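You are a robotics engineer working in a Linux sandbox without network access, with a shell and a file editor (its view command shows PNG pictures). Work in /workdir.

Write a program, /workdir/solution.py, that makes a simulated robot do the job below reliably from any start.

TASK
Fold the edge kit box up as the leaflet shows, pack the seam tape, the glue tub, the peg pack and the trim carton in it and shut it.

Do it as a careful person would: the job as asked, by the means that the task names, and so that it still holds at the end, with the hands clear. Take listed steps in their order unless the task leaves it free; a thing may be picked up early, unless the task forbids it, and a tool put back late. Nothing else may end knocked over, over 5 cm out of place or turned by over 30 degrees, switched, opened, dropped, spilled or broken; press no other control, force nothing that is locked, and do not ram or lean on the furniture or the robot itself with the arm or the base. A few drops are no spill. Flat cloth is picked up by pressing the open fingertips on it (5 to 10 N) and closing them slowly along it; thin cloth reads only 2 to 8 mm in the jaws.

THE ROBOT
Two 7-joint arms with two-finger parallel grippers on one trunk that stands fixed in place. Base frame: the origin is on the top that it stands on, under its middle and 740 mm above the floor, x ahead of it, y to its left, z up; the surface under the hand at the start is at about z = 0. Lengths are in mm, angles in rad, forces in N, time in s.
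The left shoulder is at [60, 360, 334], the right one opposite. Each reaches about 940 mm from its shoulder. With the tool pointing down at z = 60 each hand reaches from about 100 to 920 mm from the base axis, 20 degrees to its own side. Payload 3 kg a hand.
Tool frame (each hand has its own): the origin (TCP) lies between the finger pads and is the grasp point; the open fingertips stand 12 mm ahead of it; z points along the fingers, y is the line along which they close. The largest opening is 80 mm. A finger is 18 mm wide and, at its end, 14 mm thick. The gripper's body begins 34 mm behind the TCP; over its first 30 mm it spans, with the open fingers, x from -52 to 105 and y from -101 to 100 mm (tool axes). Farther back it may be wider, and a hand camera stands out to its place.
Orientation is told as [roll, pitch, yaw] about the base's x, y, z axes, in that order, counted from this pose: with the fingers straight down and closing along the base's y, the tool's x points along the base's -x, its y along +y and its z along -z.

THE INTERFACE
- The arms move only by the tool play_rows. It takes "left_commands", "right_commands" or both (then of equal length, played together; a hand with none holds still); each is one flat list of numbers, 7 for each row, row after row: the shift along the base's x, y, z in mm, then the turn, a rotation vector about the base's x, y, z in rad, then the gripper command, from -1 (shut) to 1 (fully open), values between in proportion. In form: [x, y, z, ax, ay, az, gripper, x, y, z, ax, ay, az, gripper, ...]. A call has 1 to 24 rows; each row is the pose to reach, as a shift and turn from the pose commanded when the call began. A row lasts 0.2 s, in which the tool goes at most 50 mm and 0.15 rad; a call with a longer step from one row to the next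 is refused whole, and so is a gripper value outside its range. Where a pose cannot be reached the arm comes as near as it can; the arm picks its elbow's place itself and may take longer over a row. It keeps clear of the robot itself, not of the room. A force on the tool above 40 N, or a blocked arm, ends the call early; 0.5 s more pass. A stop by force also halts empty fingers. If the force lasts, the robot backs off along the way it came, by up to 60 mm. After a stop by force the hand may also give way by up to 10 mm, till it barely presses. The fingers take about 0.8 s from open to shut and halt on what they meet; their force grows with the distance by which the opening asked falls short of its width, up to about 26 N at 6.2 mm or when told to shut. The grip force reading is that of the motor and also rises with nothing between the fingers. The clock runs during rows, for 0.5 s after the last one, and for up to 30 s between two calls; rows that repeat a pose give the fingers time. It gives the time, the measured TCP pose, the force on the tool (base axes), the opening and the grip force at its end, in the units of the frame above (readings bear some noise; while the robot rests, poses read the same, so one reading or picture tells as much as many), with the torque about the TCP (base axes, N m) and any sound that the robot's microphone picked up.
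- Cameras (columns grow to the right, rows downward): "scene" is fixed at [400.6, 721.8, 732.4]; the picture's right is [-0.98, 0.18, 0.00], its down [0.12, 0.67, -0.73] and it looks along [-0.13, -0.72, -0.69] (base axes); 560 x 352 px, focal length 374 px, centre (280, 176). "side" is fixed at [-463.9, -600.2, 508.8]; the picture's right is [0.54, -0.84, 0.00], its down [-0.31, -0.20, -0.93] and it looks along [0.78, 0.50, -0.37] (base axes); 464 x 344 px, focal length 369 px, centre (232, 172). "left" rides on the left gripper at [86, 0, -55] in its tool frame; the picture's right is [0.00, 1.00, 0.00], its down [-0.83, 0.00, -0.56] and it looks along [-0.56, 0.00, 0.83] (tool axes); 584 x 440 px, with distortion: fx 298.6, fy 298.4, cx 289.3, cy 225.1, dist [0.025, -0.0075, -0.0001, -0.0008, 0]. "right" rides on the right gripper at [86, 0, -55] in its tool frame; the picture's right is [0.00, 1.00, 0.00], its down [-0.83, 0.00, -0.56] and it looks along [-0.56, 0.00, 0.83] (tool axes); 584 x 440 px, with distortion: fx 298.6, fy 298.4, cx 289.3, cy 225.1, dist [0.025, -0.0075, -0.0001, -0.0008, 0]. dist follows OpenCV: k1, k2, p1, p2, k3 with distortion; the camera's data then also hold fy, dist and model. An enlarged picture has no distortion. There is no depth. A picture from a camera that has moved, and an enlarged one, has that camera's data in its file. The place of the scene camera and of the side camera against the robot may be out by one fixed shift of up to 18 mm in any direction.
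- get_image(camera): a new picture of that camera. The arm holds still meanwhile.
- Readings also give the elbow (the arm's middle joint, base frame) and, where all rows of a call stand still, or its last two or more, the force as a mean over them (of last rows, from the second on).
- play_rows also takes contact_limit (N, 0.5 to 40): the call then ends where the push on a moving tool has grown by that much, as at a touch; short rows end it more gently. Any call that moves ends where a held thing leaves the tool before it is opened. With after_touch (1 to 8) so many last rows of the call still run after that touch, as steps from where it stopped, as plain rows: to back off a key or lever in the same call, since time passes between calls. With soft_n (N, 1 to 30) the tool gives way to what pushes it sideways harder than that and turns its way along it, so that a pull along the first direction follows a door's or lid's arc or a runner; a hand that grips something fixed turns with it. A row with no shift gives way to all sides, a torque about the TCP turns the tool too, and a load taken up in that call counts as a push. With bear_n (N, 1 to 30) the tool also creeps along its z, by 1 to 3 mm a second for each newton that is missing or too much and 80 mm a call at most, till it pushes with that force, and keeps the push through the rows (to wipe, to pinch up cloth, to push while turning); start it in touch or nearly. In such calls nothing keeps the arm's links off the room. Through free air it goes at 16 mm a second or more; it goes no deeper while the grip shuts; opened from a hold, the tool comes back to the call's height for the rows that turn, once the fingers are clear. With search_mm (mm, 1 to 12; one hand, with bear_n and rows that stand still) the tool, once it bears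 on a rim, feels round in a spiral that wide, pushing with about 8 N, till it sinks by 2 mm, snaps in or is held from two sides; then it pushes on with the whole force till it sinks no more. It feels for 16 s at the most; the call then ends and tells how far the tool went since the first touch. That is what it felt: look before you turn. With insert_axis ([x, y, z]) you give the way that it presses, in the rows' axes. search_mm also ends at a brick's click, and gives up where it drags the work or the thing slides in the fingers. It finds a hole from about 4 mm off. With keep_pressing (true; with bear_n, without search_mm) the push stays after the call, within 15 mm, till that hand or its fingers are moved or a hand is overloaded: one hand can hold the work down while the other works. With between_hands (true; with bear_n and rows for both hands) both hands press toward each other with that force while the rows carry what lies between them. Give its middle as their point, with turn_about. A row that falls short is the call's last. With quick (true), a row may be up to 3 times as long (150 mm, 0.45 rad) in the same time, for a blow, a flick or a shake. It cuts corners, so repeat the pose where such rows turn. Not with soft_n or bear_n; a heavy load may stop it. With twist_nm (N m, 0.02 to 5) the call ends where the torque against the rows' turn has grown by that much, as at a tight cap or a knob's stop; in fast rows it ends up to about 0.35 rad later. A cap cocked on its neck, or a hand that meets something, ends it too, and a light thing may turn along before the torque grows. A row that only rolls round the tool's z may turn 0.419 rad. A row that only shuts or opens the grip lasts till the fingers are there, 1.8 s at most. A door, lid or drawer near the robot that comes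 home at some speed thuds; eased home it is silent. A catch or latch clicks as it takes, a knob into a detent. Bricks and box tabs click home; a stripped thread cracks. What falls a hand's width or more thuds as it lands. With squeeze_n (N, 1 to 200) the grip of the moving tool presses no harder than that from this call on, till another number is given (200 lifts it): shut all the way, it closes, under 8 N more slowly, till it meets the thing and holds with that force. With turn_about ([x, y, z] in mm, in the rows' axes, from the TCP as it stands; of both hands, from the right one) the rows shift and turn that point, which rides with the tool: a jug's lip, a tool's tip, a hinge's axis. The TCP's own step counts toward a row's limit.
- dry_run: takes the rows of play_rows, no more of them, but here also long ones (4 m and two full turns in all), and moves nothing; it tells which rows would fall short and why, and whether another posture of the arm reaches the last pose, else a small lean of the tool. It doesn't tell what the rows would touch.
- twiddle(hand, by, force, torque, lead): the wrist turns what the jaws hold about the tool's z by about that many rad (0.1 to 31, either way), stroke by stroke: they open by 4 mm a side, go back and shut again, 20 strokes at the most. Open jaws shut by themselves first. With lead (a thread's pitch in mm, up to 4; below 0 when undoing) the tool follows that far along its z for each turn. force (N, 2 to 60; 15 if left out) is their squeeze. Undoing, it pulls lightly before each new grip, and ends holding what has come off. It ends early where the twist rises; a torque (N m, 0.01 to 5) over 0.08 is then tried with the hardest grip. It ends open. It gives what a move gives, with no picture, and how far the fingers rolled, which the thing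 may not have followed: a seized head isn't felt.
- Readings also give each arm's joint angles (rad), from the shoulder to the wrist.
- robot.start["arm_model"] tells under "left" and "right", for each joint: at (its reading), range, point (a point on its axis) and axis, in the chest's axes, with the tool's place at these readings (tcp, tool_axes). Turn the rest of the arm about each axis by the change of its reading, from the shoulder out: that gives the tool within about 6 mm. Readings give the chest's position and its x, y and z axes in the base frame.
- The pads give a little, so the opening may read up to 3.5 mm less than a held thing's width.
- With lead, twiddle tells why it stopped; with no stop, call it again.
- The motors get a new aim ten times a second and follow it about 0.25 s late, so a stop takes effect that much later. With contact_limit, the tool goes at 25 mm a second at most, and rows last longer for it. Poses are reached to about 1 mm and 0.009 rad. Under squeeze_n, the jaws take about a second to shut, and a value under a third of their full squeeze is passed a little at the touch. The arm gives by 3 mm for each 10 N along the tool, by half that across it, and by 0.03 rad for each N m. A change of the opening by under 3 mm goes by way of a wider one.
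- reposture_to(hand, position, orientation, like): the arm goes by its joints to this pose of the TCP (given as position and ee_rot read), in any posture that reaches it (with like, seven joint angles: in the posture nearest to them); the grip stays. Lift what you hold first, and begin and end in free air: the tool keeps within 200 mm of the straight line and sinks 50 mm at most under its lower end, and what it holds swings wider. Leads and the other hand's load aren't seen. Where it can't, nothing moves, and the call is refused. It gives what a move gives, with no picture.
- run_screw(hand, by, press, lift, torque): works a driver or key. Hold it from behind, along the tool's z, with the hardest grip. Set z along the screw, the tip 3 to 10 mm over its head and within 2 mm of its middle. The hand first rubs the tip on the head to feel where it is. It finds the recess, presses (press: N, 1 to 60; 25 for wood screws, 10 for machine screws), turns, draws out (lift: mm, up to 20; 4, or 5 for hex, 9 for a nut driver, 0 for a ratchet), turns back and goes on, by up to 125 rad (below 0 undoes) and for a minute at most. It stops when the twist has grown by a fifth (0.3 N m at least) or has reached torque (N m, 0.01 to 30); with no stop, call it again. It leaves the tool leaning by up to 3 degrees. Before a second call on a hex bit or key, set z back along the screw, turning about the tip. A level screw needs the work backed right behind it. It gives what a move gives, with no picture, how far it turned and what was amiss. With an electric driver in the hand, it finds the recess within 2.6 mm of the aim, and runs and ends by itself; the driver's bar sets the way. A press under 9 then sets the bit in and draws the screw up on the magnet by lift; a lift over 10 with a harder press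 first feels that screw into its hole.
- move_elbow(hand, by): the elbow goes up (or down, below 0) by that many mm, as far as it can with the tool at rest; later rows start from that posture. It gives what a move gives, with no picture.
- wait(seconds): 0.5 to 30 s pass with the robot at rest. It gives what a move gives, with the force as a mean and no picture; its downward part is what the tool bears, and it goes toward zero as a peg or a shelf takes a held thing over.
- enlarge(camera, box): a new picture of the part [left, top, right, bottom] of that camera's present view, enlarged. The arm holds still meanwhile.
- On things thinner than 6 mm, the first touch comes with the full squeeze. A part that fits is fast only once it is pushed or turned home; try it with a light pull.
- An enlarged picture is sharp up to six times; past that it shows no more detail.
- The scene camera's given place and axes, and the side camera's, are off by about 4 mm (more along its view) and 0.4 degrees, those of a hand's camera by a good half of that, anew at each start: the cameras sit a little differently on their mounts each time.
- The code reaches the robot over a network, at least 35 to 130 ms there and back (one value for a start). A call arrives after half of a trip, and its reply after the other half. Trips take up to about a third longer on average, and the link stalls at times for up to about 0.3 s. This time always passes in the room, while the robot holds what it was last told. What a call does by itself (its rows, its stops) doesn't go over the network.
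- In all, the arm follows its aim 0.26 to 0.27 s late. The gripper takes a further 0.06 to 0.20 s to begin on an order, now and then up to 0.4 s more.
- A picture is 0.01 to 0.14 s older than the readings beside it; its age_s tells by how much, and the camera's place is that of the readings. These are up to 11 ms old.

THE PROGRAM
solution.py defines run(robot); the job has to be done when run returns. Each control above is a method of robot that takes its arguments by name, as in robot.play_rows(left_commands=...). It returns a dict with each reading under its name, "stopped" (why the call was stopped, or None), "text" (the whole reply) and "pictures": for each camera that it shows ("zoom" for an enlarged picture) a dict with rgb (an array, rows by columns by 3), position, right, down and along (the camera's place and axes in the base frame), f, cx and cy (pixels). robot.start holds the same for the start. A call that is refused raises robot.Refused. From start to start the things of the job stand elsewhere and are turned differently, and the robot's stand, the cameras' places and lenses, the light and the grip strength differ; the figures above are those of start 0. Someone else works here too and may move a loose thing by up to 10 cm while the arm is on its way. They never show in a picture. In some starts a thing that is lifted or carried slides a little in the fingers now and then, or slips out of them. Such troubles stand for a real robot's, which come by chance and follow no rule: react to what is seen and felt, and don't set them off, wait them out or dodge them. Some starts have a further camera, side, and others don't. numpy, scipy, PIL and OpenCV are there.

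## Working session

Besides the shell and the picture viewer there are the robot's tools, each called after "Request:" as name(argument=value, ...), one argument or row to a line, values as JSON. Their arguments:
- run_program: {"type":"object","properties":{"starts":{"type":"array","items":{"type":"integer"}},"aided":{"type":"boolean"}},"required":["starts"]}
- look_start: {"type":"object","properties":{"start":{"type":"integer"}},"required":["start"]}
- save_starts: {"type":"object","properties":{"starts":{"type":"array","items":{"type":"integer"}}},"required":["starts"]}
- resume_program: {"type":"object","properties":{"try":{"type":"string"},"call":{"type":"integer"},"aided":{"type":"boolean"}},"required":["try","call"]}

Start 0 reads:
clock: 0.0
left_position: [555.8, -8.7, 268.4]
left_ee_rot: [0.0, 0.0, 0.0]
left_force: [0.4, 0.2, 0.3]
left_ft_torque: [0.01, 0.01, 0.0]
left_grip_width: 79.9
left_finger_force: 0.0
left_joint angles: [0.571, 0.271, 0.075, 1.881, -0.024, 0.991, 0.654]
left_elbow: [195.4, 269.3, 618.6]
right_position: [424.1, -520.1, 341.4]
right_ee_rot: [0.0, 0.0, 0.0]
right_force: [-0.9, 0.1, -0.1]
right_ft_torque: [0.0, -0.02, -0.01]
right_grip_width: 80.0
right_finger_force: 0.0
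right_joint angles: [-0.414, -0.468, 0.0, 2.52, 0.0, 1.089, -0.414]
right_elbow: [-3.6, -334.5, 653.9]
chest position: [-0.0, 0.3, 334.1]
chest axes: [[1.0, 0.0, 0.0], [0.0, 1.0, 0.0], [0.0, 0.0, 1.0]]
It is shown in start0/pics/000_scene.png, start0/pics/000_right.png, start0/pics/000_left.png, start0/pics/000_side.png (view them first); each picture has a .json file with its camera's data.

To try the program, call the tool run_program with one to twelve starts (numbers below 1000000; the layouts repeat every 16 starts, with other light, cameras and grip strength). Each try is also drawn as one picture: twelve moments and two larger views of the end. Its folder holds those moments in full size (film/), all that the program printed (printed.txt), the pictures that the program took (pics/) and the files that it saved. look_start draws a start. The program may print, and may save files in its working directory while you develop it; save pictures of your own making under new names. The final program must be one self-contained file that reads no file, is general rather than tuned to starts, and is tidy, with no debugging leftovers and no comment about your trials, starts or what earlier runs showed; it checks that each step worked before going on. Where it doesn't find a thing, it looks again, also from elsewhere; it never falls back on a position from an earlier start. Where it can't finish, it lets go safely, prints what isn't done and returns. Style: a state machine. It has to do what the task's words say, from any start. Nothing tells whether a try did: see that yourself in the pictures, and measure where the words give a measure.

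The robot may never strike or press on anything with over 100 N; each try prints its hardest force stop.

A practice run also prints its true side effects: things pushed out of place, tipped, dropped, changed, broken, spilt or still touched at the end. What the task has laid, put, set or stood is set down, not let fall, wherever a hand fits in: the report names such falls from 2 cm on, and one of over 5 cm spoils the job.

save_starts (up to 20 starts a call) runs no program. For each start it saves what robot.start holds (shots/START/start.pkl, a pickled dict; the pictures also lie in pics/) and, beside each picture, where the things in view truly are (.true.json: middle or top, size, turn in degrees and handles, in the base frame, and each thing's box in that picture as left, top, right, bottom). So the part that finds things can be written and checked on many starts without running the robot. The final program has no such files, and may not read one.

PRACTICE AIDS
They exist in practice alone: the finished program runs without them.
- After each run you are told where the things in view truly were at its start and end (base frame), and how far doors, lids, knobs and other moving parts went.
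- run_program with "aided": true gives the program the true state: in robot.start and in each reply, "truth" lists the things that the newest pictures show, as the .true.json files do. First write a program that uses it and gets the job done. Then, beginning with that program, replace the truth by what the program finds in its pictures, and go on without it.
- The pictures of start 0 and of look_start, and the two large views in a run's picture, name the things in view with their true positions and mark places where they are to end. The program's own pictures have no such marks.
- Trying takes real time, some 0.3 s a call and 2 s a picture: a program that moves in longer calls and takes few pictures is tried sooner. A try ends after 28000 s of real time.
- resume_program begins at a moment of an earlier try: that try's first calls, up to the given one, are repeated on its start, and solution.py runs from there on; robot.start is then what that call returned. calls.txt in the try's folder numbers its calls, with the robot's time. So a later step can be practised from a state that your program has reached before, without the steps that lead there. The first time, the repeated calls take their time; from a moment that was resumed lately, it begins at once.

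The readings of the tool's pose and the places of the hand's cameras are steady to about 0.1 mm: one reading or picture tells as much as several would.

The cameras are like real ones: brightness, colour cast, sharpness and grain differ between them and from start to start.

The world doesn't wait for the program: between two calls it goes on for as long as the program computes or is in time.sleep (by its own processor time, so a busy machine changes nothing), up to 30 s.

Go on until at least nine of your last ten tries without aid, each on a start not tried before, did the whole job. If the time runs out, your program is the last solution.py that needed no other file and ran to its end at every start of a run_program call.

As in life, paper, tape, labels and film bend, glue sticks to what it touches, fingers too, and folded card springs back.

```bash
cd /workdir; ls -laR . | head -50; nproc; free -g; python3 -c "import sys; print(sys.version)"; pip list 2>/dev/null
```

```text
.:
total 16
drwxr-xr-x  4 agent agent 4096 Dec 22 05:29 .
drwxr-xr-x 22 root  root  4096 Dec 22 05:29 ..
drwxr-xr-x  2 agent agent 4096 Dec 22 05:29 pics
drwxr-xr-x  3 agent agent 4096 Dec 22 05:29 start0

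./pics:
total 8
drwxr-xr-x 2 agent agent 4096 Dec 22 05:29 .
drwxr-xr-x 4 agent agent 4096 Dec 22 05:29 ..

./start0:
total 12
drwxr-xr-x 3 agent agent 4096 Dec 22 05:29 .
drwxr-xr-x 4 agent agent 4096 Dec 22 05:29 ..
drwxr-xr-x 2 agent agent 4096 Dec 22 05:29 pics

./start0/pics:
total 1164
drwxr-xr-x 2 agent agent   4096 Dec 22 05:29 .
drwxr-xr-x 3 agent agent   4096 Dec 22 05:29 ..
-rw-r--r-- 1 agent agent    266 Jan  1  1970 000_left.json
-rw-r--r-- 1 agent agent 315403 Jan  1  1970 000_left.png
-rw-r--r-- 1 agent agent    268 Jan  1  1970 000_right.json
-rw-r--r-- 1 agent agent 289408 Jan  1  1970 000_right.png
-rw-r--r-- 1 agent agent    193 Jan  1  1970 000_scene.json
-rw-r--r-- 1 agent agent 308780 Jan  1  1970 000_scene.png
-rw-r--r-- 1 agent agent    193 Jan  1  1970 000_side.json
-rw-r--r-- 1 agent agent 243643 Jan  1  1970 000_side.png
2
               total        used        free      shared  buff/cache   available
Mem:               3           0           3           0           0           3
Swap:              0           0           0
3.13.15 (main, Aug  5 2026, 12:25:43) [GCC 15.3.0]
```

View /workdir/start0/pics/000_scene.png

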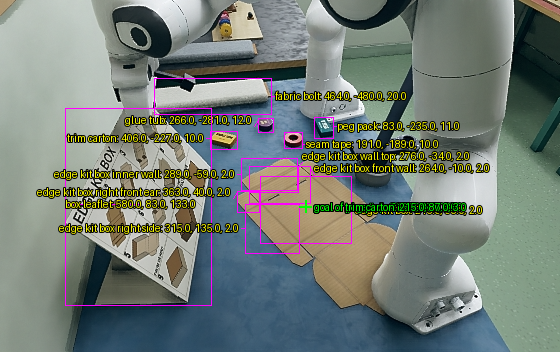

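View /workdir/start0/pics/000_right.png

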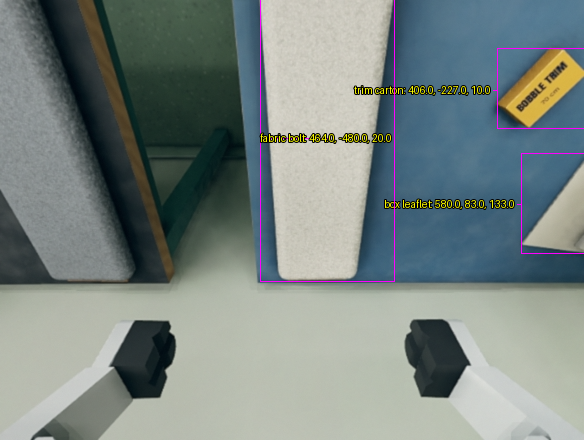

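View /workdir/start0/pics/000_left.png

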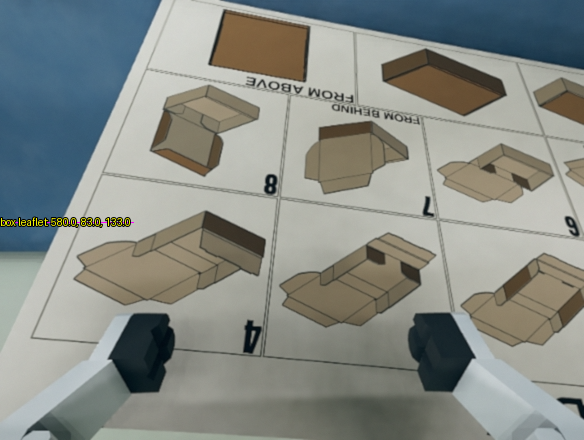

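View /workdir/start0/pics/000_side.png

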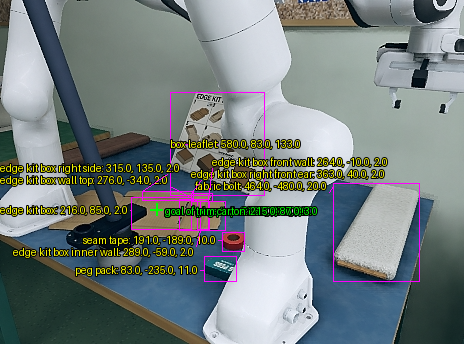

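Request:
save_starts(
  starts=[0,1,2,3,4,5,6,7,8,9,10,11,12,13,14,15],
)

```text
shots/0: start.pkl, pics/000_scene.true.json, pics/000_right.true.json, pics/000_left.true.json, pics/000_side.true.json
shots/1: start.pkl, pics/000_scene.true.json, pics/000_right.true.json, pics/000_left.true.json, pics/000_side.true.json
shots/2: start.pkl, pics/000_scene.true.json, pics/000_right.true.json, pics/000_left.true.json, pics/000_side.true.json
shots/3: start.pkl, pics/000_scene.true.json, pics/000_right.true.json, pics/000_left.true.json, pics/000_side.true.json
shots/4: start.pkl, pics/000_scene.true.json, pics/000_right.true.json, pics/000_left.true.json, pics/000_side.true.json
shots/5: start.pkl, pics/000_scene.true.json, pics/000_right.true.json, pics/000_left.true.json, pics/000_side.true.json
shots/6: start.pkl, pics/000_scene.true.json, pics/000_right.true.json, pics/000_left.true.json, pics/000_side.true.json
shots/7: start.pkl, pics/000_scene.true.json, pics/000_right.true.json, pics/000_left.true.json, pics/000_side.true.json
shots/8: start.pkl, pics/000_scene.true.json, pics/000_right.true.json, pics/000_left.true.json, pics/000_side.true.json
shots/9: start.pkl, pics/000_scene.true.json, pics/000_right.true.json, pics/000_left.true.json, pics/000_side.true.json
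shots/10: start.pkl, pics/000_scene.true.json, pics/000_right.true.json, pics/000_left.true.json, pics/000_side.true.json
shots/11: start.pkl, pics/000_scene.true.json, pics/000_right.true.json, pics/000_left.true.json, pics/000_side.true.json
shots/12: start.pkl, pics/000_scene.true.json, pics/000_right.true.json, pics/000_left.true.json, pics/000_side.true.json
shots/13: start.pkl, pics/000_scene.true.json, pics/000_right.true.json, pics/000_left.true.json, pics/000_side.true.json
shots/14: start.pkl, pics/000_scene.true.json, pics/000_right.true.json, pics/000_left.true.json, pics/000_side.true.json
shots/15: start.pkl, pics/000_scene.true.json, pics/000_right.true.json, pics/000_left.true.json, pics/000_side.true.json
```

```bash
cd /workdir; cat start0/pics/*.json; python3 -c "
import numpy, scipy, PIL, cv2
print(numpy.__version__, scipy.__version__, PIL.__version__, cv2.__version__)
import importlib
for m in ['matplotlib','mujoco','skimage','torch','numba','sklearn']:
    try:
        importlib.import_module(m); print(m,'ok')
    except Exception as e: print(m,'no')
"; which gcc g++ cc
```

```text
{"position": [470.0, -9.1, 323.9], "right": [0.0003, 1.0, 0.0002], "down": [0.827, -0.0003, 0.5622], "along": [0.5622, -0.0, -0.827], "f": 298.6, "cx": 289.3, "cy": 225.1, "fy": 298.4, "dist": [0.025, -0.0075, -0.0001, -0.0008, 0], "model": "radial", "age_s": 0.089}{"position": [338.1, -520.5, 395.6], "right": [0.0005, 1.0, 0.0], "down": [0.8271, -0.0004, 0.562], "along": [0.562, -0.0002, -0.8271], "f": 298.6, "cx": 289.3, "cy": 225.1, "fy": 298.4, "dist": [0.025, -0.0075, -0.0001, -0.0008, 0], "model": "radial", "age_s": 0.092}{"position": [400.6, 721.8, 732.4], "right": [-0.9841, 0.1775, 0.0], "down": [0.1216, 0.6741, -0.7286], "along": [-0.1294, -0.717, -0.685], "f":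 373.8, "cx": 280.0, "cy": 176.0, "age_s": 0.095}{"position": [-463.9, -600.2, 508.8], "right": [0.5363, -0.844, 0.0], "down": [-0.3147, -0.2, -0.9279], "along": [0.7832, 0.4976, -0.3729], "f": 368.6, "cx": 232.0, "cy": 172.0, "age_s": 0.083}2.3.5 1.16.1 12.3.0 4.12.0
matplotlib no
mujoco ok
skimage no
torch no
numba no
sklearn nowhich: no gcc in (/usr/local/sbin:/usr/local/bin:/usr/sbin:/usr/bin:/sbin:/bin)
which: no g++ in (/usr/local/sbin:/usr/local/bin:/usr/sbin:/usr/bin:/sbin:/bin)
which: no cc in (/usr/local/sbin:/usr/local/bin:/usr/sbin:/usr/bin:/sbin:/bin)
```

```bash
cd /workdir; ls shots/0 shots/0/pics; for c in scene right left side; do echo == $c; cat shots/0/pics/000_$c.true.json; echo; done; python3 -c "
import pickle
d=pickle.load(open('shots/0/start.pkl','rb'))
for k,v in d.items():
    if k=='pictures':
        for c,p in v.items(): print(c,{a:(b.shape if a=='rgb' else b) for a,b in p.items()})
    else: print(k,':',v)
"
```

```text
shots/0:
pics
start.pkl

shots/0/pics:
000_left.json
000_left.png
000_left.true.json
000_right.json
000_right.png
000_right.true.json
000_scene.json
000_scene.png
000_scene.true.json
000_side.json
000_side.png
000_side.true.json
== scene
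{"time_s": 0.0, "things": [{"name": "edge kit box", "centre": [216.0, 85.0, 2.0], "size": [173.0, 163.0, 3.0], "yaw": 27.0, "tilt": 0, "foot_top_z": [0.0, 3.0], "box": [260, 176, 351, 243]}, {"name": "seam tape", "centre": [191.0, -189.0, 10.0], "size": [54.0, 54.0, 19.0], "yaw": -6.0, "tilt": 0, "foot_top_z": [0.0, 19.0], "box": [284, 132, 302, 148]}, {"name": "edge kit box inside", "top": [215.0, 87.0, 3.0], "size": [146.0, 126.0], "yaw": 27.0}, {"name": "glue tub", "centre": [266.0, -281.0, 12.0], "size": [50.0, 50.0, 23.0], "yaw": -82.0, "tilt": 0, "foot_top_z": [0.0, 23.0], "box": [258, 118, 273, 132]}, {"name": "peg pack", "centre": [83.0, -235.0, 11.0], "size": [80.0, 40.0, 22.0], "yaw": 92.0, "tilt": 0, "foot_top_z": [0.0, 22.0], "box": [314, 117, 333, 138]}, {"name": "trim carton", "centre": [406.0, -227.0, 10.0], "size": [70.0, 45.0, 20.0], "yaw": 148.0, "tilt": 0, "foot_top_z": [0.0, 20.0], "box": [210, 131, 237, 149]}, {"name": "box leaflet", "centre": [580.0, 83.0, 133.0], "size": [420.0, 193.0, 265.0], "yaw": -99.0, "tilt": 0, "foot_top_z": [0.0, 265.0], "box": [65, 108, 211, 305]}, {"name": "fabric bolt", "centre": [464.0, -480.0, 20.0], "size": [130.0, 480.0, 40.0], "yaw": -89.0, "tilt": 0, "foot_top_z": [0.0, 40.0], "box": [154, 78, 271, 114]}, {"name": "edge kit box right front ear", "centre": [363.0, 40.0, 2.0], "handles": [[370.0, 17.0, 2.0]], "moves": "turns", "axis": [-0.89, -0.45, 0.0], "pivot": [351.0, 66.0, 2.0], "now": -0.0, "shut_open": [90.0, 0.0], "box": [237, 191, 259, 212]}, {"name": "edge kit box inner wall", "centre": [289.0, -59.0, 2.0], "handles": [[296.0, -73.0, 2.0]], "moves": "turns", "axis": [-0.89, -0.45, 0.0], "pivot": [278.0, -37.0, 2.0], "now": 0.0, "shut_open": [90.0, 0.0], "box": [241, 158, 297, 190]}, {"name": "edge kit box wall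 top", "centre": [276.0, -34.0, 2.0], "moves": "turns", "axis": [-0.89, -0.45, 0.0], "pivot": [275.0, -31.0, 2.0], "now": -0.0, "shut_open": [90.0, 0.0], "box": [249, 166, 298, 192]}, {"name": "edge kit box right side", "centre": [315.0, 135.0, 2.0], "moves": "turns", "axis": [0.45, -0.89, 0.0], "pivot": [293.0, 124.0, 2.0], "now": 0.0, "shut_open": [90.0, 0.0], "box": [245, 204, 299, 253]}, {"name": "edge kit box front wall", "centre": [264.0, -10.0, 2.0], "moves": "turns", "axis": [-0.89, -0.45, 0.0], "pivot": [253.0, 12.0, 2.0], "now": -0.0, "shut_open": [90.0, 0.0], "box": [249, 166, 310, 203]}]}
== right
{"time_s": 0.0, "things": [{"name": "edge kit box", "centre": [216.0, 85.0, 2.0], "size": [173.0, 163.0, 3.0], "yaw": 27.0, "tilt": 0, "foot_top_z": [0.0, 3.0]}, {"name": "seam tape", "centre": [191.0, -189.0, 10.0], "size": [54.0, 54.0, 19.0], "yaw": -6.0, "tilt": 0, "foot_top_z": [0.0, 19.0]}, {"name": "edge kit box inside", "top": [215.0, 87.0, 3.0], "size": [146.0, 126.0], "yaw": 27.0}, {"name": "glue tub", "centre": [266.0, -281.0, 12.0], "size": [50.0, 50.0, 23.0], "yaw": -82.0, "tilt": 0, "foot_top_z": [0.0, 23.0]}, {"name": "peg pack", "centre": [83.0, -235.0, 11.0], "size": [80.0, 40.0, 22.0], "yaw": 92.0, "tilt": 0, "foot_top_z": [0.0, 22.0]}, {"name": "trim carton", "centre": [406.0, -227.0, 10.0], "size": [70.0, 45.0, 20.0], "yaw": 148.0, "tilt": 0, "foot_top_z": [0.0, 20.0], "box": [497, 48, 586, 128]}, {"name": "box leaflet", "centre": [580.0, 83.0, 133.0], "size": [420.0, 193.0, 265.0], "yaw": -99.0, "tilt": 0, "foot_top_z": [0.0, 265.0], "box": [521, 153, 589, 253]}, {"name": "fabric bolt", "centre": [464.0, -480.0, 20.0], "size": [130.0, 480.0, 40.0], "yaw": -89.0, "tilt": 0, "foot_top_z": [0.0, 40.0], "box": [260, -2, 394, 281]}, {"name": "edge kit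 box right front ear", "centre": [363.0, 40.0, 2.0], "handles": [[370.0, 17.0, 2.0]], "moves": "turns", "axis": [-0.89, -0.45, 0.0], "pivot": [351.0, 66.0, 2.0], "now": -0.0, "shut_open": [90.0, 0.0]}, {"name": "edge kit box inner wall", "centre": [289.0, -59.0, 2.0], "handles": [[296.0, -73.0, 2.0]], "moves": "turns", "axis": [-0.89, -0.45, 0.0], "pivot": [278.0, -37.0, 2.0], "now": 0.0, "shut_open": [90.0, 0.0]}, {"name": "edge kit box wall top", "centre": [276.0, -34.0, 2.0], "moves": "turns", "axis": [-0.89, -0.45, 0.0], "pivot": [275.0, -31.0, 2.0], "now": -0.0, "shut_open": [90.0, 0.0]}, {"name": "edge kit box right side", "centre": [315.0, 135.0, 2.0], "moves": "turns", "axis": [0.45, -0.89, 0.0], "pivot": [293.0, 124.0, 2.0], "now": 0.0, "shut_open": [90.0, 0.0]}, {"name": "edge kit box front wall", "centre": [264.0, -10.0, 2.0], "moves": "turns", "axis": [-0.89, -0.45, 0.0], "pivot": [253.0, 12.0, 2.0], "now": -0.0, "shut_open": [90.0, 0.0]}]}
== left
{"time_s": 0.0, "things": [{"name": "edge kit box", "centre": [216.0, 85.0, 2.0], "size": [173.0, 163.0, 3.0], "yaw": 27.0, "tilt": 0, "foot_top_z": [0.0, 3.0]}, {"name": "seam tape", "centre": [191.0, -189.0, 10.0], "size": [54.0, 54.0, 19.0], "yaw": -6.0, "tilt": 0, "foot_top_z": [0.0, 19.0]}, {"name": "edge kit box inside", "top": [215.0, 87.0, 3.0], "size": [146.0, 126.0], "yaw": 27.0}, {"name": "glue tub", "centre": [266.0, -281.0, 12.0], "size": [50.0, 50.0, 23.0], "yaw": -82.0, "tilt": 0, "foot_top_z": [0.0, 23.0]}, {"name": "peg pack", "centre": [83.0, -235.0, 11.0], "size": [80.0, 40.0, 22.0], "yaw": 92.0, "tilt": 0, "foot_top_z": [0.0, 22.0]}, {"name": "trim carton", "centre": [406.0, -227.0, 10.0], "size": [70.0, 45.0, 20.0], "yaw": 148.0, "tilt": 0, "foot_top_z": [0.0, 20.0]}, {"name": "box leaflet", "centre":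 [580.0, 83.0, 133.0], "size": [420.0, 193.0, 265.0], "yaw": -99.0, "tilt": 0, "foot_top_z": [0.0, 265.0], "box": [-13, -4, 590, 454]}, {"name": "fabric bolt", "centre": [464.0, -480.0, 20.0], "size": [130.0, 480.0, 40.0], "yaw": -89.0, "tilt": 0, "foot_top_z": [0.0, 40.0]}, {"name": "edge kit box right front ear", "centre": [363.0, 40.0, 2.0], "handles": [[370.0, 17.0, 2.0]], "moves": "turns", "axis": [-0.89, -0.45, 0.0], "pivot": [351.0, 66.0, 2.0], "now": -0.0, "shut_open": [90.0, 0.0]}, {"name": "edge kit box inner wall", "centre": [289.0, -59.0, 2.0], "handles": [[296.0, -73.0, 2.0]], "moves": "turns", "axis": [-0.89, -0.45, 0.0], "pivot": [278.0, -37.0, 2.0], "now": 0.0, "shut_open": [90.0, 0.0]}, {"name": "edge kit box wall top", "centre": [276.0, -34.0, 2.0], "moves": "turns", "axis": [-0.89, -0.45, 0.0], "pivot": [275.0, -31.0, 2.0], "now": -0.0, "shut_open": [90.0, 0.0]}, {"name": "edge kit box right side", "centre": [315.0, 135.0, 2.0], "moves": "turns", "axis": [0.45, -0.89, 0.0], "pivot": [293.0, 124.0, 2.0], "now": 0.0, "shut_open": [90.0, 0.0]}, {"name": "edge kit box front wall", "centre": [264.0, -10.0, 2.0], "moves": "turns", "axis": [-0.89, -0.45, 0.0], "pivot": [253.0, 12.0, 2.0], "now": -0.0, "shut_open": [90.0, 0.0]}]}
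== side
{"time_s": 0.0, "things": [{"name": "edge kit box", "centre": [216.0, 85.0, 2.0], "size": [173.0, 163.0, 3.0], "yaw": 27.0, "tilt": 0, "foot_top_z": [0.0, 3.0], "box": [131, 197, 191, 229]}, {"name": "seam tape", "centre": [191.0, -189.0, 10.0], "size": [54.0, 54.0, 19.0], "yaw": -6.0, "tilt": 0, "foot_top_z": [0.0, 19.0], "box": [222, 232, 244, 251]}, {"name": "edge kit box inside", "top": [215.0, 87.0, 3.0], "size": [146.0, 126.0], "yaw": 27.0}, {"name": "glue tub", "centre": [266.0, -281.0, 12.0], "size": [50.0, 50.0, 23.0], "yaw": -82.0, "tilt": 0, "foot_top_z": [0.0, 23.0]}, {"name": "peg pack", "centre": [83.0, -235.0, 11.0], "size": [80.0, 40.0, 22.0], "yaw": 92.0, "tilt": 0, "foot_top_z": [0.0, 22.0], "box": [204, 256, 236, 281]}, {"name": "trim carton", "centre": [406.0, -227.0, 10.0], "size": [70.0, 45.0, 20.0], "yaw": 148.0, "tilt": 0, "foot_top_z": [0.0, 20.0]}, {"name": "box leaflet", "centre": [580.0, 83.0, 133.0], "size": [420.0, 193.0, 265.0], "yaw": -99.0, "tilt": 0, "foot_top_z": [0.0, 265.0], "box": [170, 92, 264, 195]}, {"name": "fabric bolt", "centre": [464.0, -480.0, 20.0], "size": [130.0, 480.0, 40.0], "yaw": -89.0, "tilt": 0, "foot_top_z": [0.0, 40.0], "box": [333, 183, 419, 281]}, {"name": "edge kit box right front ear", "centre": [363.0, 40.0, 2.0], "handles": [[370.0, 17.0, 2.0]], "moves": "turns", "axis": [-0.89, -0.45, 0.0], "pivot": [351.0, 66.0, 2.0], "now": -0.0, "shut_open": [90.0, 0.0], "box": [191, 193, 212, 201]}, {"name": "edge kit box inner wall", "centre": [289.0, -59.0, 2.0], "handles": [[296.0, -73.0, 2.0]], "moves": "turns", "axis": [-0.89, -0.45, 0.0], "pivot": [278.0, -37.0, 2.0], "now": 0.0, "shut_open": [90.0, 0.0], "box": [200, 201, 225, 230]}, {"name": "edge kit box wall top", "centre": [276.0, -34.0, 2.0], "moves":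 "turns", "axis": [-0.89, -0.45, 0.0], "pivot": [275.0, -31.0, 2.0], "now": -0.0, "shut_open": [90.0, 0.0], "box": [197, 201, 209, 229]}, {"name": "edge kit box right side", "centre": [315.0, 135.0, 2.0], "moves": "turns", "axis": [0.45, -0.89, 0.0], "pivot": [293.0, 124.0, 2.0], "now": 0.0, "shut_open": [90.0, 0.0], "box": [142, 191, 193, 200]}, {"name": "edge kit box front wall", "centre": [264.0, -10.0, 2.0], "moves": "turns", "axis": [-0.89, -0.45, 0.0], "pivot": [253.0, 12.0, 2.0], "now": -0.0, "shut_open": [90.0, 0.0], "box": [179, 199, 208, 230]}]}
stopped : None
text : clock: 0.0
left_position: [555.8, -8.7, 268.4]
left_ee_rot: [0.0, 0.0, 0.0]
left_force: [0.4, 0.2, 0.3]
left_ft_torque: [0.01, 0.01, 0.0]
left_grip_width: 79.9
left_finger_force: 0.0
left_joint angles: [0.571, 0.271, 0.075, 1.881, -0.024, 0.991, 0.654]
left_elbow: [195.4, 269.3, 618.6]
right_position: [424.1, -520.1, 341.4]
right_ee_rot: [0.0, 0.0, 0.0]
right_force: [-0.9, 0.1, -0.1]
right_ft_torque: [0.0, -0.02, -0.01]
right_grip_width: 80.0
right_finger_force: 0.0
right_joint angles: [-0.414, -0.468, 0.0, 2.52, 0.0, 1.089, -0.414]
right_elbow: [-3.6, -334.5, 653.9]
chest position: [-0.0, 0.3, 334.1]
chest axes: [[1.0, 0.0, 0.0], [0.0, 1.0, 0.0], [0.0, 0.0, 1.0]]
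clock : 0.0
left_position : [555.8, -8.7, 268.4]
left_ee_rot : [0.0, 0.0, 0.0]
left_force : [0.4, 0.2, 0.3]
left_ft_torque : [0.01, 0.01, 0.0]
left_grip_width : 79.9
left_finger_force : 0.0
left_joint angles : [0.571, 0.271, 0.075, 1.881, -0.024, 0.991, 0.654]
left_elbow : [195.4, 269.3, 618.6]
right_position : [424.1, -520.1, 341.4]
right_ee_rot : [0.0, 0.0, 0.0]
right_force : [-0.9, 0.1, -0.1]
right_ft_torque : [0.0, -0.02, -0.01]
right_grip_width : 80.0
right_finger_force : 0.0
right_joint angles : [-0.414, -0.468, 0.0, 2.52, 0.0, 1.089, -0.414]
right_elbow : [-3.6, -334.5, 653.9]
chest position : [-0.0, 0.3, 334.1]
chest axes : [[1.0, 0.0, 0.0], [0.0, 1.0, 0.0], [0.0, 0.0, 1.0]]
scene {'position': array([400.6, 721.8, 732.4]), 'right': array([-0.9841,  0.1775,  0.    ]), 'down': array([ 0.1216,  0.6741, -0.7286]), 'along': array([-0.1294, -0.717 , -0.685 ]), 'f': 373.8, 'cx': 280.0, 'cy': 176.0, 'age_s': 0.095, 'rgb': (352, 560, 3)}
right {'position': array([ 338.1, -520.5,  395.6]), 'right': array([5.e-04, 1.e+00, 0.e+00]), 'down': array([ 8.271e-01, -4.000e-04,  5.620e-01]), 'along': array([ 5.620e-01, -2.000e-04, -8.271e-01]), 'f': 298.6, 'cx': 289.3, 'cy': 225.1, 'fy': 298.4, 'dist': array([ 0.025 , -0.0075, -0.0001, -0.0008,  0.    ]), 'model': 'radial', 'age_s': 0.092, 'rgb': (440, 584, 3)}
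left {'position': array([470. ,  -9.1, 323.9]), 'right': array([3.e-04, 1.e+00, 2.e-04]), 'down': array([ 8.270e-01, -3.000e-04,  5.622e-01]), 'along': array([ 0.5622, -0.    , -0.827 ]), 'f': 298.6, 'cx': 289.3, 'cy': 225.1, 'fy': 298.4, 'dist': array([ 0.025 , -0.0075, -0.0001, -0.0008,  0.    ]), 'model': 'radial', 'age_s': 0.089, 'rgb': (440, 584, 3)}
side {'position': array([-463.9, -600.2,  508.8]), 'right': array([ 0.5363, -0.844 ,  0.    ]), 'down': array([-0.3147, -0.2   , -0.9279]), 'along': array([ 0.7832,  0.4976, -0.3729]), 'f': 368.6, 'cx': 232.0, 'cy': 172.0, 'age_s': 0.083, 'rgb': (344, 464, 3)}
arm_model : {'left': {'at': [0.5702, 0.26965, 0.07487, 1.88164, -0.02391, 0.99117, 0.65537], 'range': [[-2.86234, 2.86234], [-1.72788, 1.72788], [-2.86234, 2.86234], [0.10472, 3.03687], [-2.86234, 2.86234], [-0.57596, 3.12414], [-3.64774, 2.07694]], 'point': [[60.0, 360.0, 0.0], [60.0, 360.0, 0.0], [130.9, 314.6, 304.6], [194.3, 266.6, 282.7], [486.0, 44.8, 141.4], [486.0, 44.8, 141.4], [555.8, -8.9, 34.4]], 'axis': [[0.0, 0.0, -1.0], [0.5398, 0.8418, 0.0], [-0.2243, 0.1438, -0.9639], [0.599, 0.8005, -0.0199], [-0.6633, 0.5099, 0.5478], [0.6095, 0.7928, 0.0001], [0.0, -0.0001, 1.0]], 'slides': [False, False, False, False, False, False, False], 'tcp': [555.8, -8.8, -65.6], 'tool_axes': [[-1.0, 0.0001, 0.0], [0.0001, 1.0, 0.0001], [0.0, 0.0001, -1.0]]}, 'right': {'at': [-0.41434, -0.46722, 0.00017, 2.51973, 0.0, 1.08909, -0.41417], 'range': [[-2.86234, 2.86234], [-1.72788, 1.72788], [-2.86234, 2.86234], [0.10472, 3.03687], [-2.86234, 2.86234], [-0.57596, 3.12414], [-3.64774, 2.07694]], 'point': [[60.0, -360.0, 0.0], [60.0, -360.0, 0.0], [-70.3, -302.7, 282.2], [-2.9, -332.3, 319.3], [343.7, -484.7, 214.5], [343.7, -484.7, 214.5], [424.2, -520.1, 107.5]], 'axis': [[0.0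, 0.0, 1.0], [0.4026, 0.9154, 0.0], [-0.4123, 0.1813, 0.8928], [0.4024, 0.9154, -0.0001], [0.8113, -0.3567, -0.4633], [0.4025, 0.9154, 0.0], [0.0, 0.0, -1.0]], 'slides': [False, False, False, False, False, False, False], 'tcp': [424.2, -520.1, 7.5], 'tool_axes': [[-1.0, 0.0, 0.0], [0.0, 1.0, 0.0], [0.0, 0.0, -1.0]]}}
```

```bash
cd /workdir; mkdir -p tmp; python3 -c "
from PIL import Image, ImageDraw
for part in range(2):
    W=Image.new('RGB',(560*3,352*3))
    for i in range(8):
        s=part*8+i
        im=Image.open(f'shots/{s}/pics/000_scene.png').convert('RGB')
        ImageDraw.Draw(im).text((5,5),str(s),fill=(255,0,0))
        W.paste(im,((i%3)*560,(i//3)*352))
    W.save(f'tmp/scenes{part}.png')
"
```

```text
(no output)
```

View /workdir/tmp/scenes0.png

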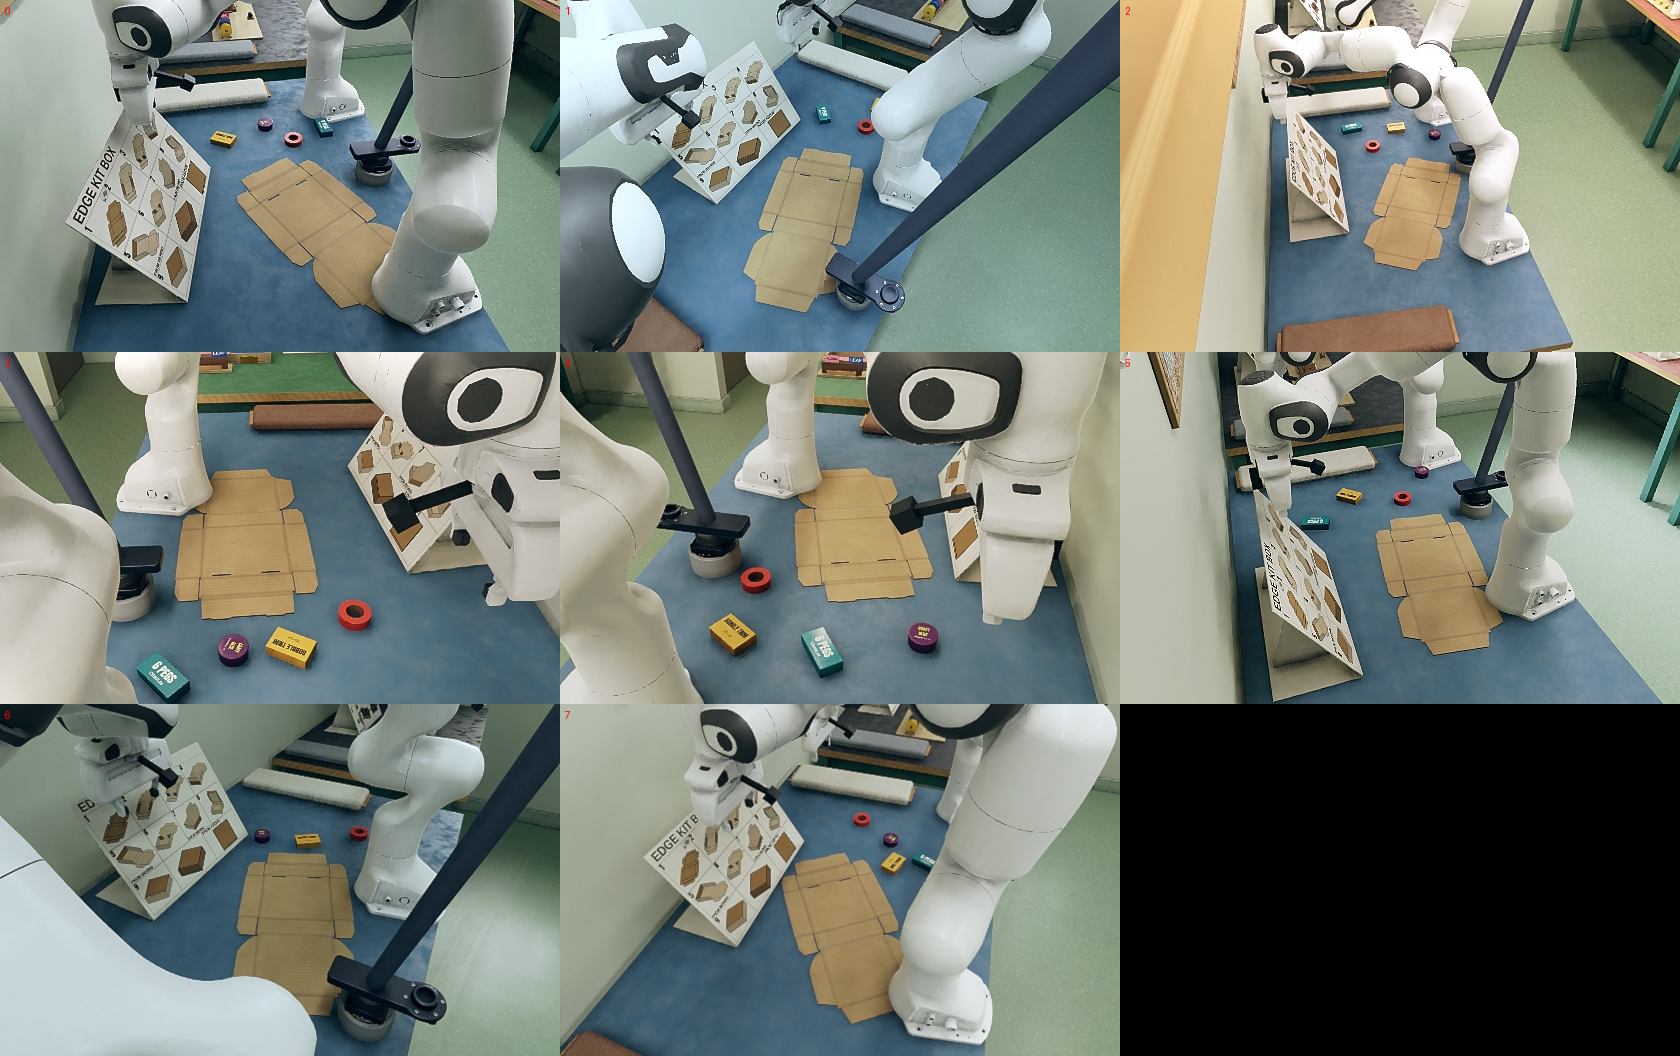

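View /workdir/tmp/scenes1.png

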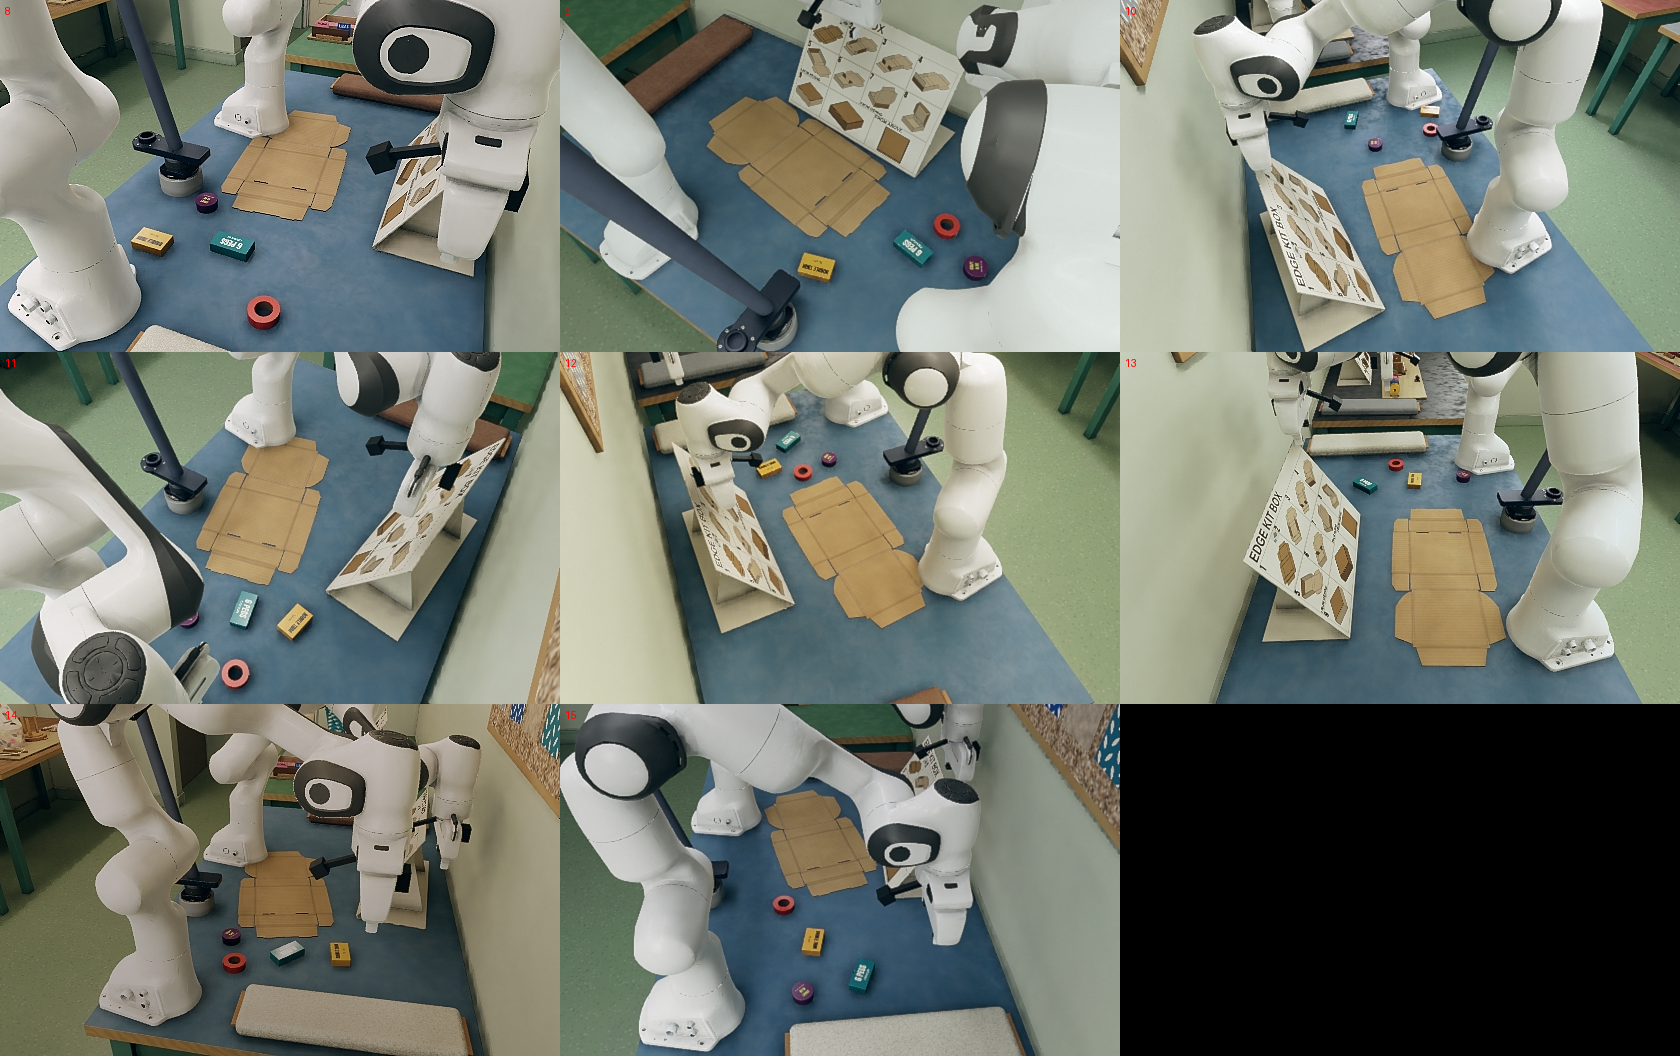

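```bash
cd /workdir; python3 -c "
import json,pickle
for s in range(16):
    t=json.load(open(f'shots/{s}/pics/000_scene.true.json'))['things']
    d=pickle.load(open(f'shots/{s}/start.pkl','rb'))
    print(s,'L',d['left_position'],'R',d['right_position'],'chest',d['chest position'])
    for x in t:
        if 'size' in x: print('    ',x['name'],x.get('centre',x.get('top')),x['size'],x['yaw'])
"
```

```text
0 L [555.8, -8.7, 268.4] R [424.1, -520.1, 341.4] chest [-0.0, 0.3, 334.1]
     edge kit box [216.0, 85.0, 2.0] [173.0, 163.0, 3.0] 27.0
     seam tape [191.0, -189.0, 10.0] [54.0, 54.0, 19.0] -6.0
     edge kit box inside [215.0, 87.0, 3.0] [146.0, 126.0] 27.0
     glue tub [266.0, -281.0, 12.0] [50.0, 50.0, 23.0] -82.0
     peg pack [83.0, -235.0, 11.0] [80.0, 40.0, 22.0] 92.0
     trim carton [406.0, -227.0, 10.0] [70.0, 45.0, 20.0] 148.0
     box leaflet [580.0, 83.0, 133.0] [420.0, 193.0, 265.0] -99.0
     fabric bolt [464.0, -480.0, 20.0] [130.0, 480.0, 40.0] -89.0
1 L [485.2, -10.1, 325.1] R [412.0, -426.6, 341.2] chest [-0.1, -0.0, 334.1]
     edge kit box [246.0, -175.0, 2.0] [173.0, 163.0, 3.0] 19.0
     seam tape [248.0, -511.0, 10.0] [54.0, 54.0, 19.0] 173.0
     edge kit box inside [245.0, -173.0, 3.0] [146.0, 126.0] 19.0
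     glue tub [141.0, -576.0, 12.0] [50.0, 50.0, 23.0] -8.0
     peg pack [412.0, -487.0, 11.0] [80.0, 40.0, 22.0] 135.0
     trim carton [255.0, -629.0, 10.0] [70.0, 45.0, 20.0] 100.0
     box leaflet [570.0, -217.0, 133.0] [420.0, 193.0, 265.0] -91.0
2 L [639.5, -30.2, 317.2] R [417.6, -526.2, 246.7] chest [-0.0, 0.0, 334.0]
     edge kit box [215.0, 113.0, 2.0] [173.0, 163.0, 3.0] -25.0
     seam tape [340.0, -171.0, 10.0] [54.0, 54.0, 19.0] -112.0
     edge kit box inside [215.0, 114.0, 3.0] [146.0, 126.0] -25.0
     glue tub [84.0, -198.0, 12.0] [50.0, 50.0, 23.0] -74.0
     peg pack [410.0, -301.0, 11.0] [80.0, 40.0, 22.0] -171.0
     trim carton [230.0, -270.0, 10.0] [70.0, 45.0, 20.0] -180.0
     fabric bolt [464.0, -480.0, 20.0] [130.0, 480.0, 40.0] -89.0
     box leaflet [577.0, 42.0, 133.0] [420.0, 193.0, 265.0] -88.0
3 L [615.7, 157.3, 316.1] R [471.7, -256.0, 292.7] chest [0.0, 0.0, 334.1]
     edge kit box [210.0, 135.0, 2.0] [173.0, 163.0, 3.0] 2.0
     seam tape [400.0, -66.0, 10.0] [54.0, 54.0, 19.0] -66.0
     edge kit box inside [210.0, 136.0, 3.0] [146.0, 126.0] 2.0
     glue tub [193.0, -132.0, 12.0] [50.0, 50.0, 23.0] -114.0
     peg pack [88.0, -177.0, 11.0] [80.0, 40.0, 22.0] -46.0
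     trim carton [286.0, -130.0, 10.0] [70.0, 45.0, 20.0] 150.0
     box leaflet [596.0, 262.0, 133.0] [420.0, 193.0, 265.0] -84.0
     fabric bolt [464.0, -380.0, 20.0] [130.0, 480.0, 40.0] -89.0
4 L [617.7, 267.4, 309.5] R [475.2, -296.1, 289.9] chest [-0.0, 0.1, 334.0]
     edge kit box [268.0, 132.0, 2.0] [173.0, 163.0, 3.0] 17.0
     seam tape [101.0, -47.0, 10.0] [54.0, 54.0, 19.0] -33.0
     edge kit box inside [268.0, 134.0, 3.0] [146.0, 126.0] 17.0
     glue tub [421.0, -131.0, 12.0] [50.0, 50.0, 23.0] -4.0
     peg pack [264.0, -192.0, 11.0] [80.0, 40.0, 22.0] -54.0
     trim carton [110.0, -186.0, 10.0] [70.0, 45.0, 20.0] -32.0
     box leaflet [546.0, 258.0, 133.0] [420.0, 193.0, 265.0] -84.0
     fabric bolt [414.0, -380.0, 20.0] [130.0, 480.0, 40.0] -89.0
5 L [584.7, 158.9, 276.8] R [526.9, -416.6, 244.1] chest [0.0, 0.1, 334.2]
     edge kit box [216.0, 161.0, 2.0] [173.0, 163.0, 3.0] -8.0
     seam tape [202.0, -117.0, 10.0] [54.0, 54.0, 19.0] -103.0
     edge kit box inside [216.0, 163.0, 3.0] [146.0, 126.0] -8.0
     glue tub [91.0, -244.0, 12.0] [50.0, 50.0, 23.0] 95.0
     peg pack [491.0, -75.0, 11.0] [80.0, 40.0, 22.0] -17.0
     trim carton [363.0, -182.0, 10.0] [70.0, 45.0, 20.0] -42.0
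     box leaflet [585.0, 271.0, 133.0] [420.0, 193.0, 265.0] -90.0
     fabric bolt [464.0, -380.0, 20.0] [130.0, 480.0, 40.0] -89.0
6 L [551.3, -99.1, 261.6] R [68.6, -779.8, 295.3] chest [-0.0, -0.0, 333.9]
     edge kit box [248.0, -240.0, 2.0] [173.0, 163.0, 3.0] 24.0
     seam tape [192.0, -581.0, 10.0] [54.0, 54.0, 19.0] 39.0
     edge kit box inside [247.0, -238.0, 3.0] [146.0, 126.0] 24.0
     glue tub [450.0, -432.0, 12.0] [50.0, 50.0, 23.0] -145.0
     peg pack [79.0, -573.0, 11.0] [80.0, 40.0, 22.0] -171.0
     trim carton [317.0, -471.0, 10.0] [70.0, 45.0, 20.0] -146.0
     box leaflet [600.0, -224.0, 133.0] [420.0, 193.0, 265.0] -91.0
7 L [533.4, 223.4, 288.3] R [507.4, -196.6, 240.1] chest [-0.0, -0.0, 334.1]
     edge kit box [325.0, 174.0, 2.0] [173.0, 163.0, 3.0] 36.0
     seam tape [364.0, -192.0, 10.0] [54.0, 54.0, 19.0] -130.0
     edge kit box inside [324.0, 175.0, 3.0] [146.0, 126.0] 36.0
     glue tub [245.0, -118.0, 12.0] [50.0, 50.0, 23.0] 60.0
     peg pack [118.0, -54.0, 11.0] [80.0, 40.0, 22.0] 159.0
     trim carton [212.0, -17.0, 10.0] [70.0, 45.0, 20.0] 72.0
     box leaflet [608.0, 180.0, 133.0] [420.0, 193.0, 265.0] -90.0
     fabric bolt [464.0, -380.0, 20.0] [130.0, 480.0, 40.0] -89.0
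8 L [578.0, 195.2, 249.2] R [578.1, -273.8, 295.0] chest [-0.1, 0.1, 334.1]
     edge kit box [211.0, 160.0, 2.0] [173.0, 163.0, 3.0] 6.0
     seam tape [334.0, -270.0, 10.0] [54.0, 54.0, 19.0] -30.0
     edge kit box inside [210.0, 161.0, 3.0] [146.0, 126.0] 6.0
     glue tub [98.0, -51.0, 12.0] [50.0, 50.0, 23.0] 179.0
     peg pack [213.0, -150.0, 11.0] [80.0, 40.0, 22.0] 180.0
     trim carton [59.0, -200.0, 10.0] [70.0, 45.0, 20.0] -179.0
     box leaflet [567.0, 170.0, 133.0] [420.0, 193.0, 265.0] -90.0
     fabric bolt [414.0, -430.0, 20.0] [130.0, 480.0, 40.0] -89.0
9 L [498.6, 179.7, 336.6] R [522.9, -210.1, 282.1] chest [0.0, 0.0, 334.1]
     edge kit box [355.0, 158.0, 2.0] [173.0, 163.0, 3.0] -9.0
     seam tape [393.0, -189.0, 10.0] [54.0, 54.0, 19.0] 35.0
     edge kit box inside [355.0, 160.0, 3.0] [146.0, 126.0] -9.0
     glue tub [332.0, -286.0, 12.0] [50.0, 50.0, 23.0] 26.0
     peg pack [301.0, -153.0, 11.0] [80.0, 40.0, 22.0] 79.0
     trim carton [148.0, -3.0, 10.0] [70.0, 45.0, 20.0] 108.0
     box leaflet [594.0, 137.0, 133.0] [420.0, 193.0, 265.0] -96.0
     fabric bolt [464.0, -430.0, 20.0] [130.0, 480.0, 40.0] -89.0
10 L [562.0, 121.4, 282.3] R [437.2, -338.8, 261.8] chest [0.1, 0.1, 334.2]
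     edge kit box [215.0, 172.0, 2.0] [173.0, 163.0, 3.0] -2.0
     seam tape [43.0, -121.0, 10.0] [54.0, 54.0, 19.0] 37.0
     edge kit box inside [215.0, 174.0, 3.0] [146.0, 126.0] -2.0
     glue tub [254.0, -109.0, 12.0] [50.0, 50.0, 23.0] -107.0
     peg pack [298.0, -269.0, 11.0] [80.0, 40.0, 22.0] -113.0
     trim carton [3.0, -223.0, 10.0] [70.0, 45.0, 20.0] 152.0
     box leaflet [520.0, 246.0, 133.0] [420.0, 193.0, 265.0] -80.0
     fabric bolt [414.0, -430.0, 20.0] [130.0, 480.0, 40.0] -89.0
11 L [552.7, 61.8, 308.0] R [410.9, -477.7, 247.6] chest [0.1, 0.1, 334.0]
     edge kit box [210.0, 52.0, 2.0] [173.0, 163.0, 3.0] 14.0
     seam tape [384.0, -320.0, 10.0] [54.0, 54.0, 19.0] 88.0
     edge kit box inside [210.0, 54.0, 3.0] [146.0, 126.0] 14.0
     glue tub [221.0, -271.0, 12.0] [50.0, 50.0, 23.0] 27.0
     peg pack [321.0, -193.0, 11.0] [80.0, 40.0, 22.0] -77.0
     trim carton [433.0, -158.0, 10.0] [70.0, 45.0, 20.0] -101.0
     fabric bolt [464.0, -480.0, 20.0] [130.0, 480.0, 40.0] -89.0
     box leaflet [579.0, 142.0, 133.0] [420.0, 193.0, 265.0] -98.0
12 L [554.4, 75.6, 237.9] R [572.8, -387.1, 278.6] chest [-0.1, 0.1, 333.9]
     edge kit box [260.0, 119.0, 2.0] [173.0, 163.0, 3.0] 7.0
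     seam tape [296.0, -119.0, 10.0] [54.0, 54.0, 19.0] 83.0
     edge kit box inside [260.0, 121.0, 3.0] [146.0, 126.0] 7.0
     glue tub [201.0, -141.0, 12.0] [50.0, 50.0, 23.0] -148.0
     peg pack [296.0, -269.0, 11.0] [80.0, 40.0, 22.0] 31.0
     trim carton [390.0, -175.0, 10.0] [70.0, 45.0, 20.0] -171.0
     box leaflet [572.0, 102.0, 133.0] [420.0, 193.0, 265.0] -87.0
     fabric bolt [464.0, -430.0, 20.0] [130.0, 480.0, 40.0] -89.0
13 L [600.6, -48.4, 295.3] R [382.1, -419.4, 283.0] chest [0.0, -0.4, 334.0]
     edge kit box [248.0, 110.0, 2.0] [173.0, 163.0, 3.0] -3.0
     seam tape [357.0, -331.0, 10.0] [54.0, 54.0, 19.0] -104.0
     edge kit box inside [248.0, 111.0, 3.0] [146.0, 126.0] -3.0
     glue tub [120.0, -241.0, 12.0] [50.0, 50.0, 23.0] 35.0
     peg pack [468.0, -205.0, 11.0] [80.0, 40.0, 22.0] 139.0
     trim carton [295.0, -225.0, 10.0] [70.0, 45.0, 20.0] -98.0
     fabric bolt [464.0, -480.0, 20.0] [130.0, 480.0, 40.0] -89.0
     box leaflet [577.0, 152.0, 133.0] [420.0, 193.0, 265.0] -91.0
14 L [653.6, 11.9, 233.4] R [481.8, -424.3, 331.7] chest [-0.1, -0.0, 334.0]
     edge kit box [241.0, 88.0, 2.0] [173.0, 163.0, 3.0] 13.0
     seam tape [176.0, -234.0, 10.0] [54.0, 54.0, 19.0] -162.0
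     edge kit box inside [241.0, 89.0, 3.0] [146.0, 126.0] 13.0
     glue tub [141.0, -135.0, 12.0] [50.0, 50.0, 23.0] 59.0
     peg pack [297.0, -173.0, 11.0] [80.0, 40.0, 22.0] -134.0
     trim carton [427.0, -149.0, 10.0] [70.0, 45.0, 20.0] 99.0
     box leaflet [572.0, 236.0, 133.0] [420.0, 193.0, 265.0] -95.0
     fabric bolt [464.0, -380.0, 20.0] [130.0, 480.0, 40.0] -89.0
15 L [669.6, 119.8, 283.8] R [518.4, -354.8, 265.6] chest [0.0, -0.0, 334.2]
     edge kit box [322.0, 178.0, 2.0] [173.0, 163.0, 3.0] 14.0
     seam tape [213.0, -56.0, 10.0] [54.0, 54.0, 19.0] -52.0
     edge kit box inside [322.0, 179.0, 3.0] [146.0, 126.0] 14.0
     glue tub [260.0, -336.0, 12.0] [50.0, 50.0, 23.0] -139.0
     peg pack [398.0, -298.0, 11.0] [80.0, 40.0, 22.0] 68.0
     trim carton [288.0, -187.0, 10.0] [70.0, 45.0, 20.0] -101.0
     box leaflet [597.0, 165.0, 133.0] [420.0, 193.0, 265.0] -92.0
     fabric bolt [464.0, -480.0, 20.0] [130.0, 480.0, 40.0] -89.0
```

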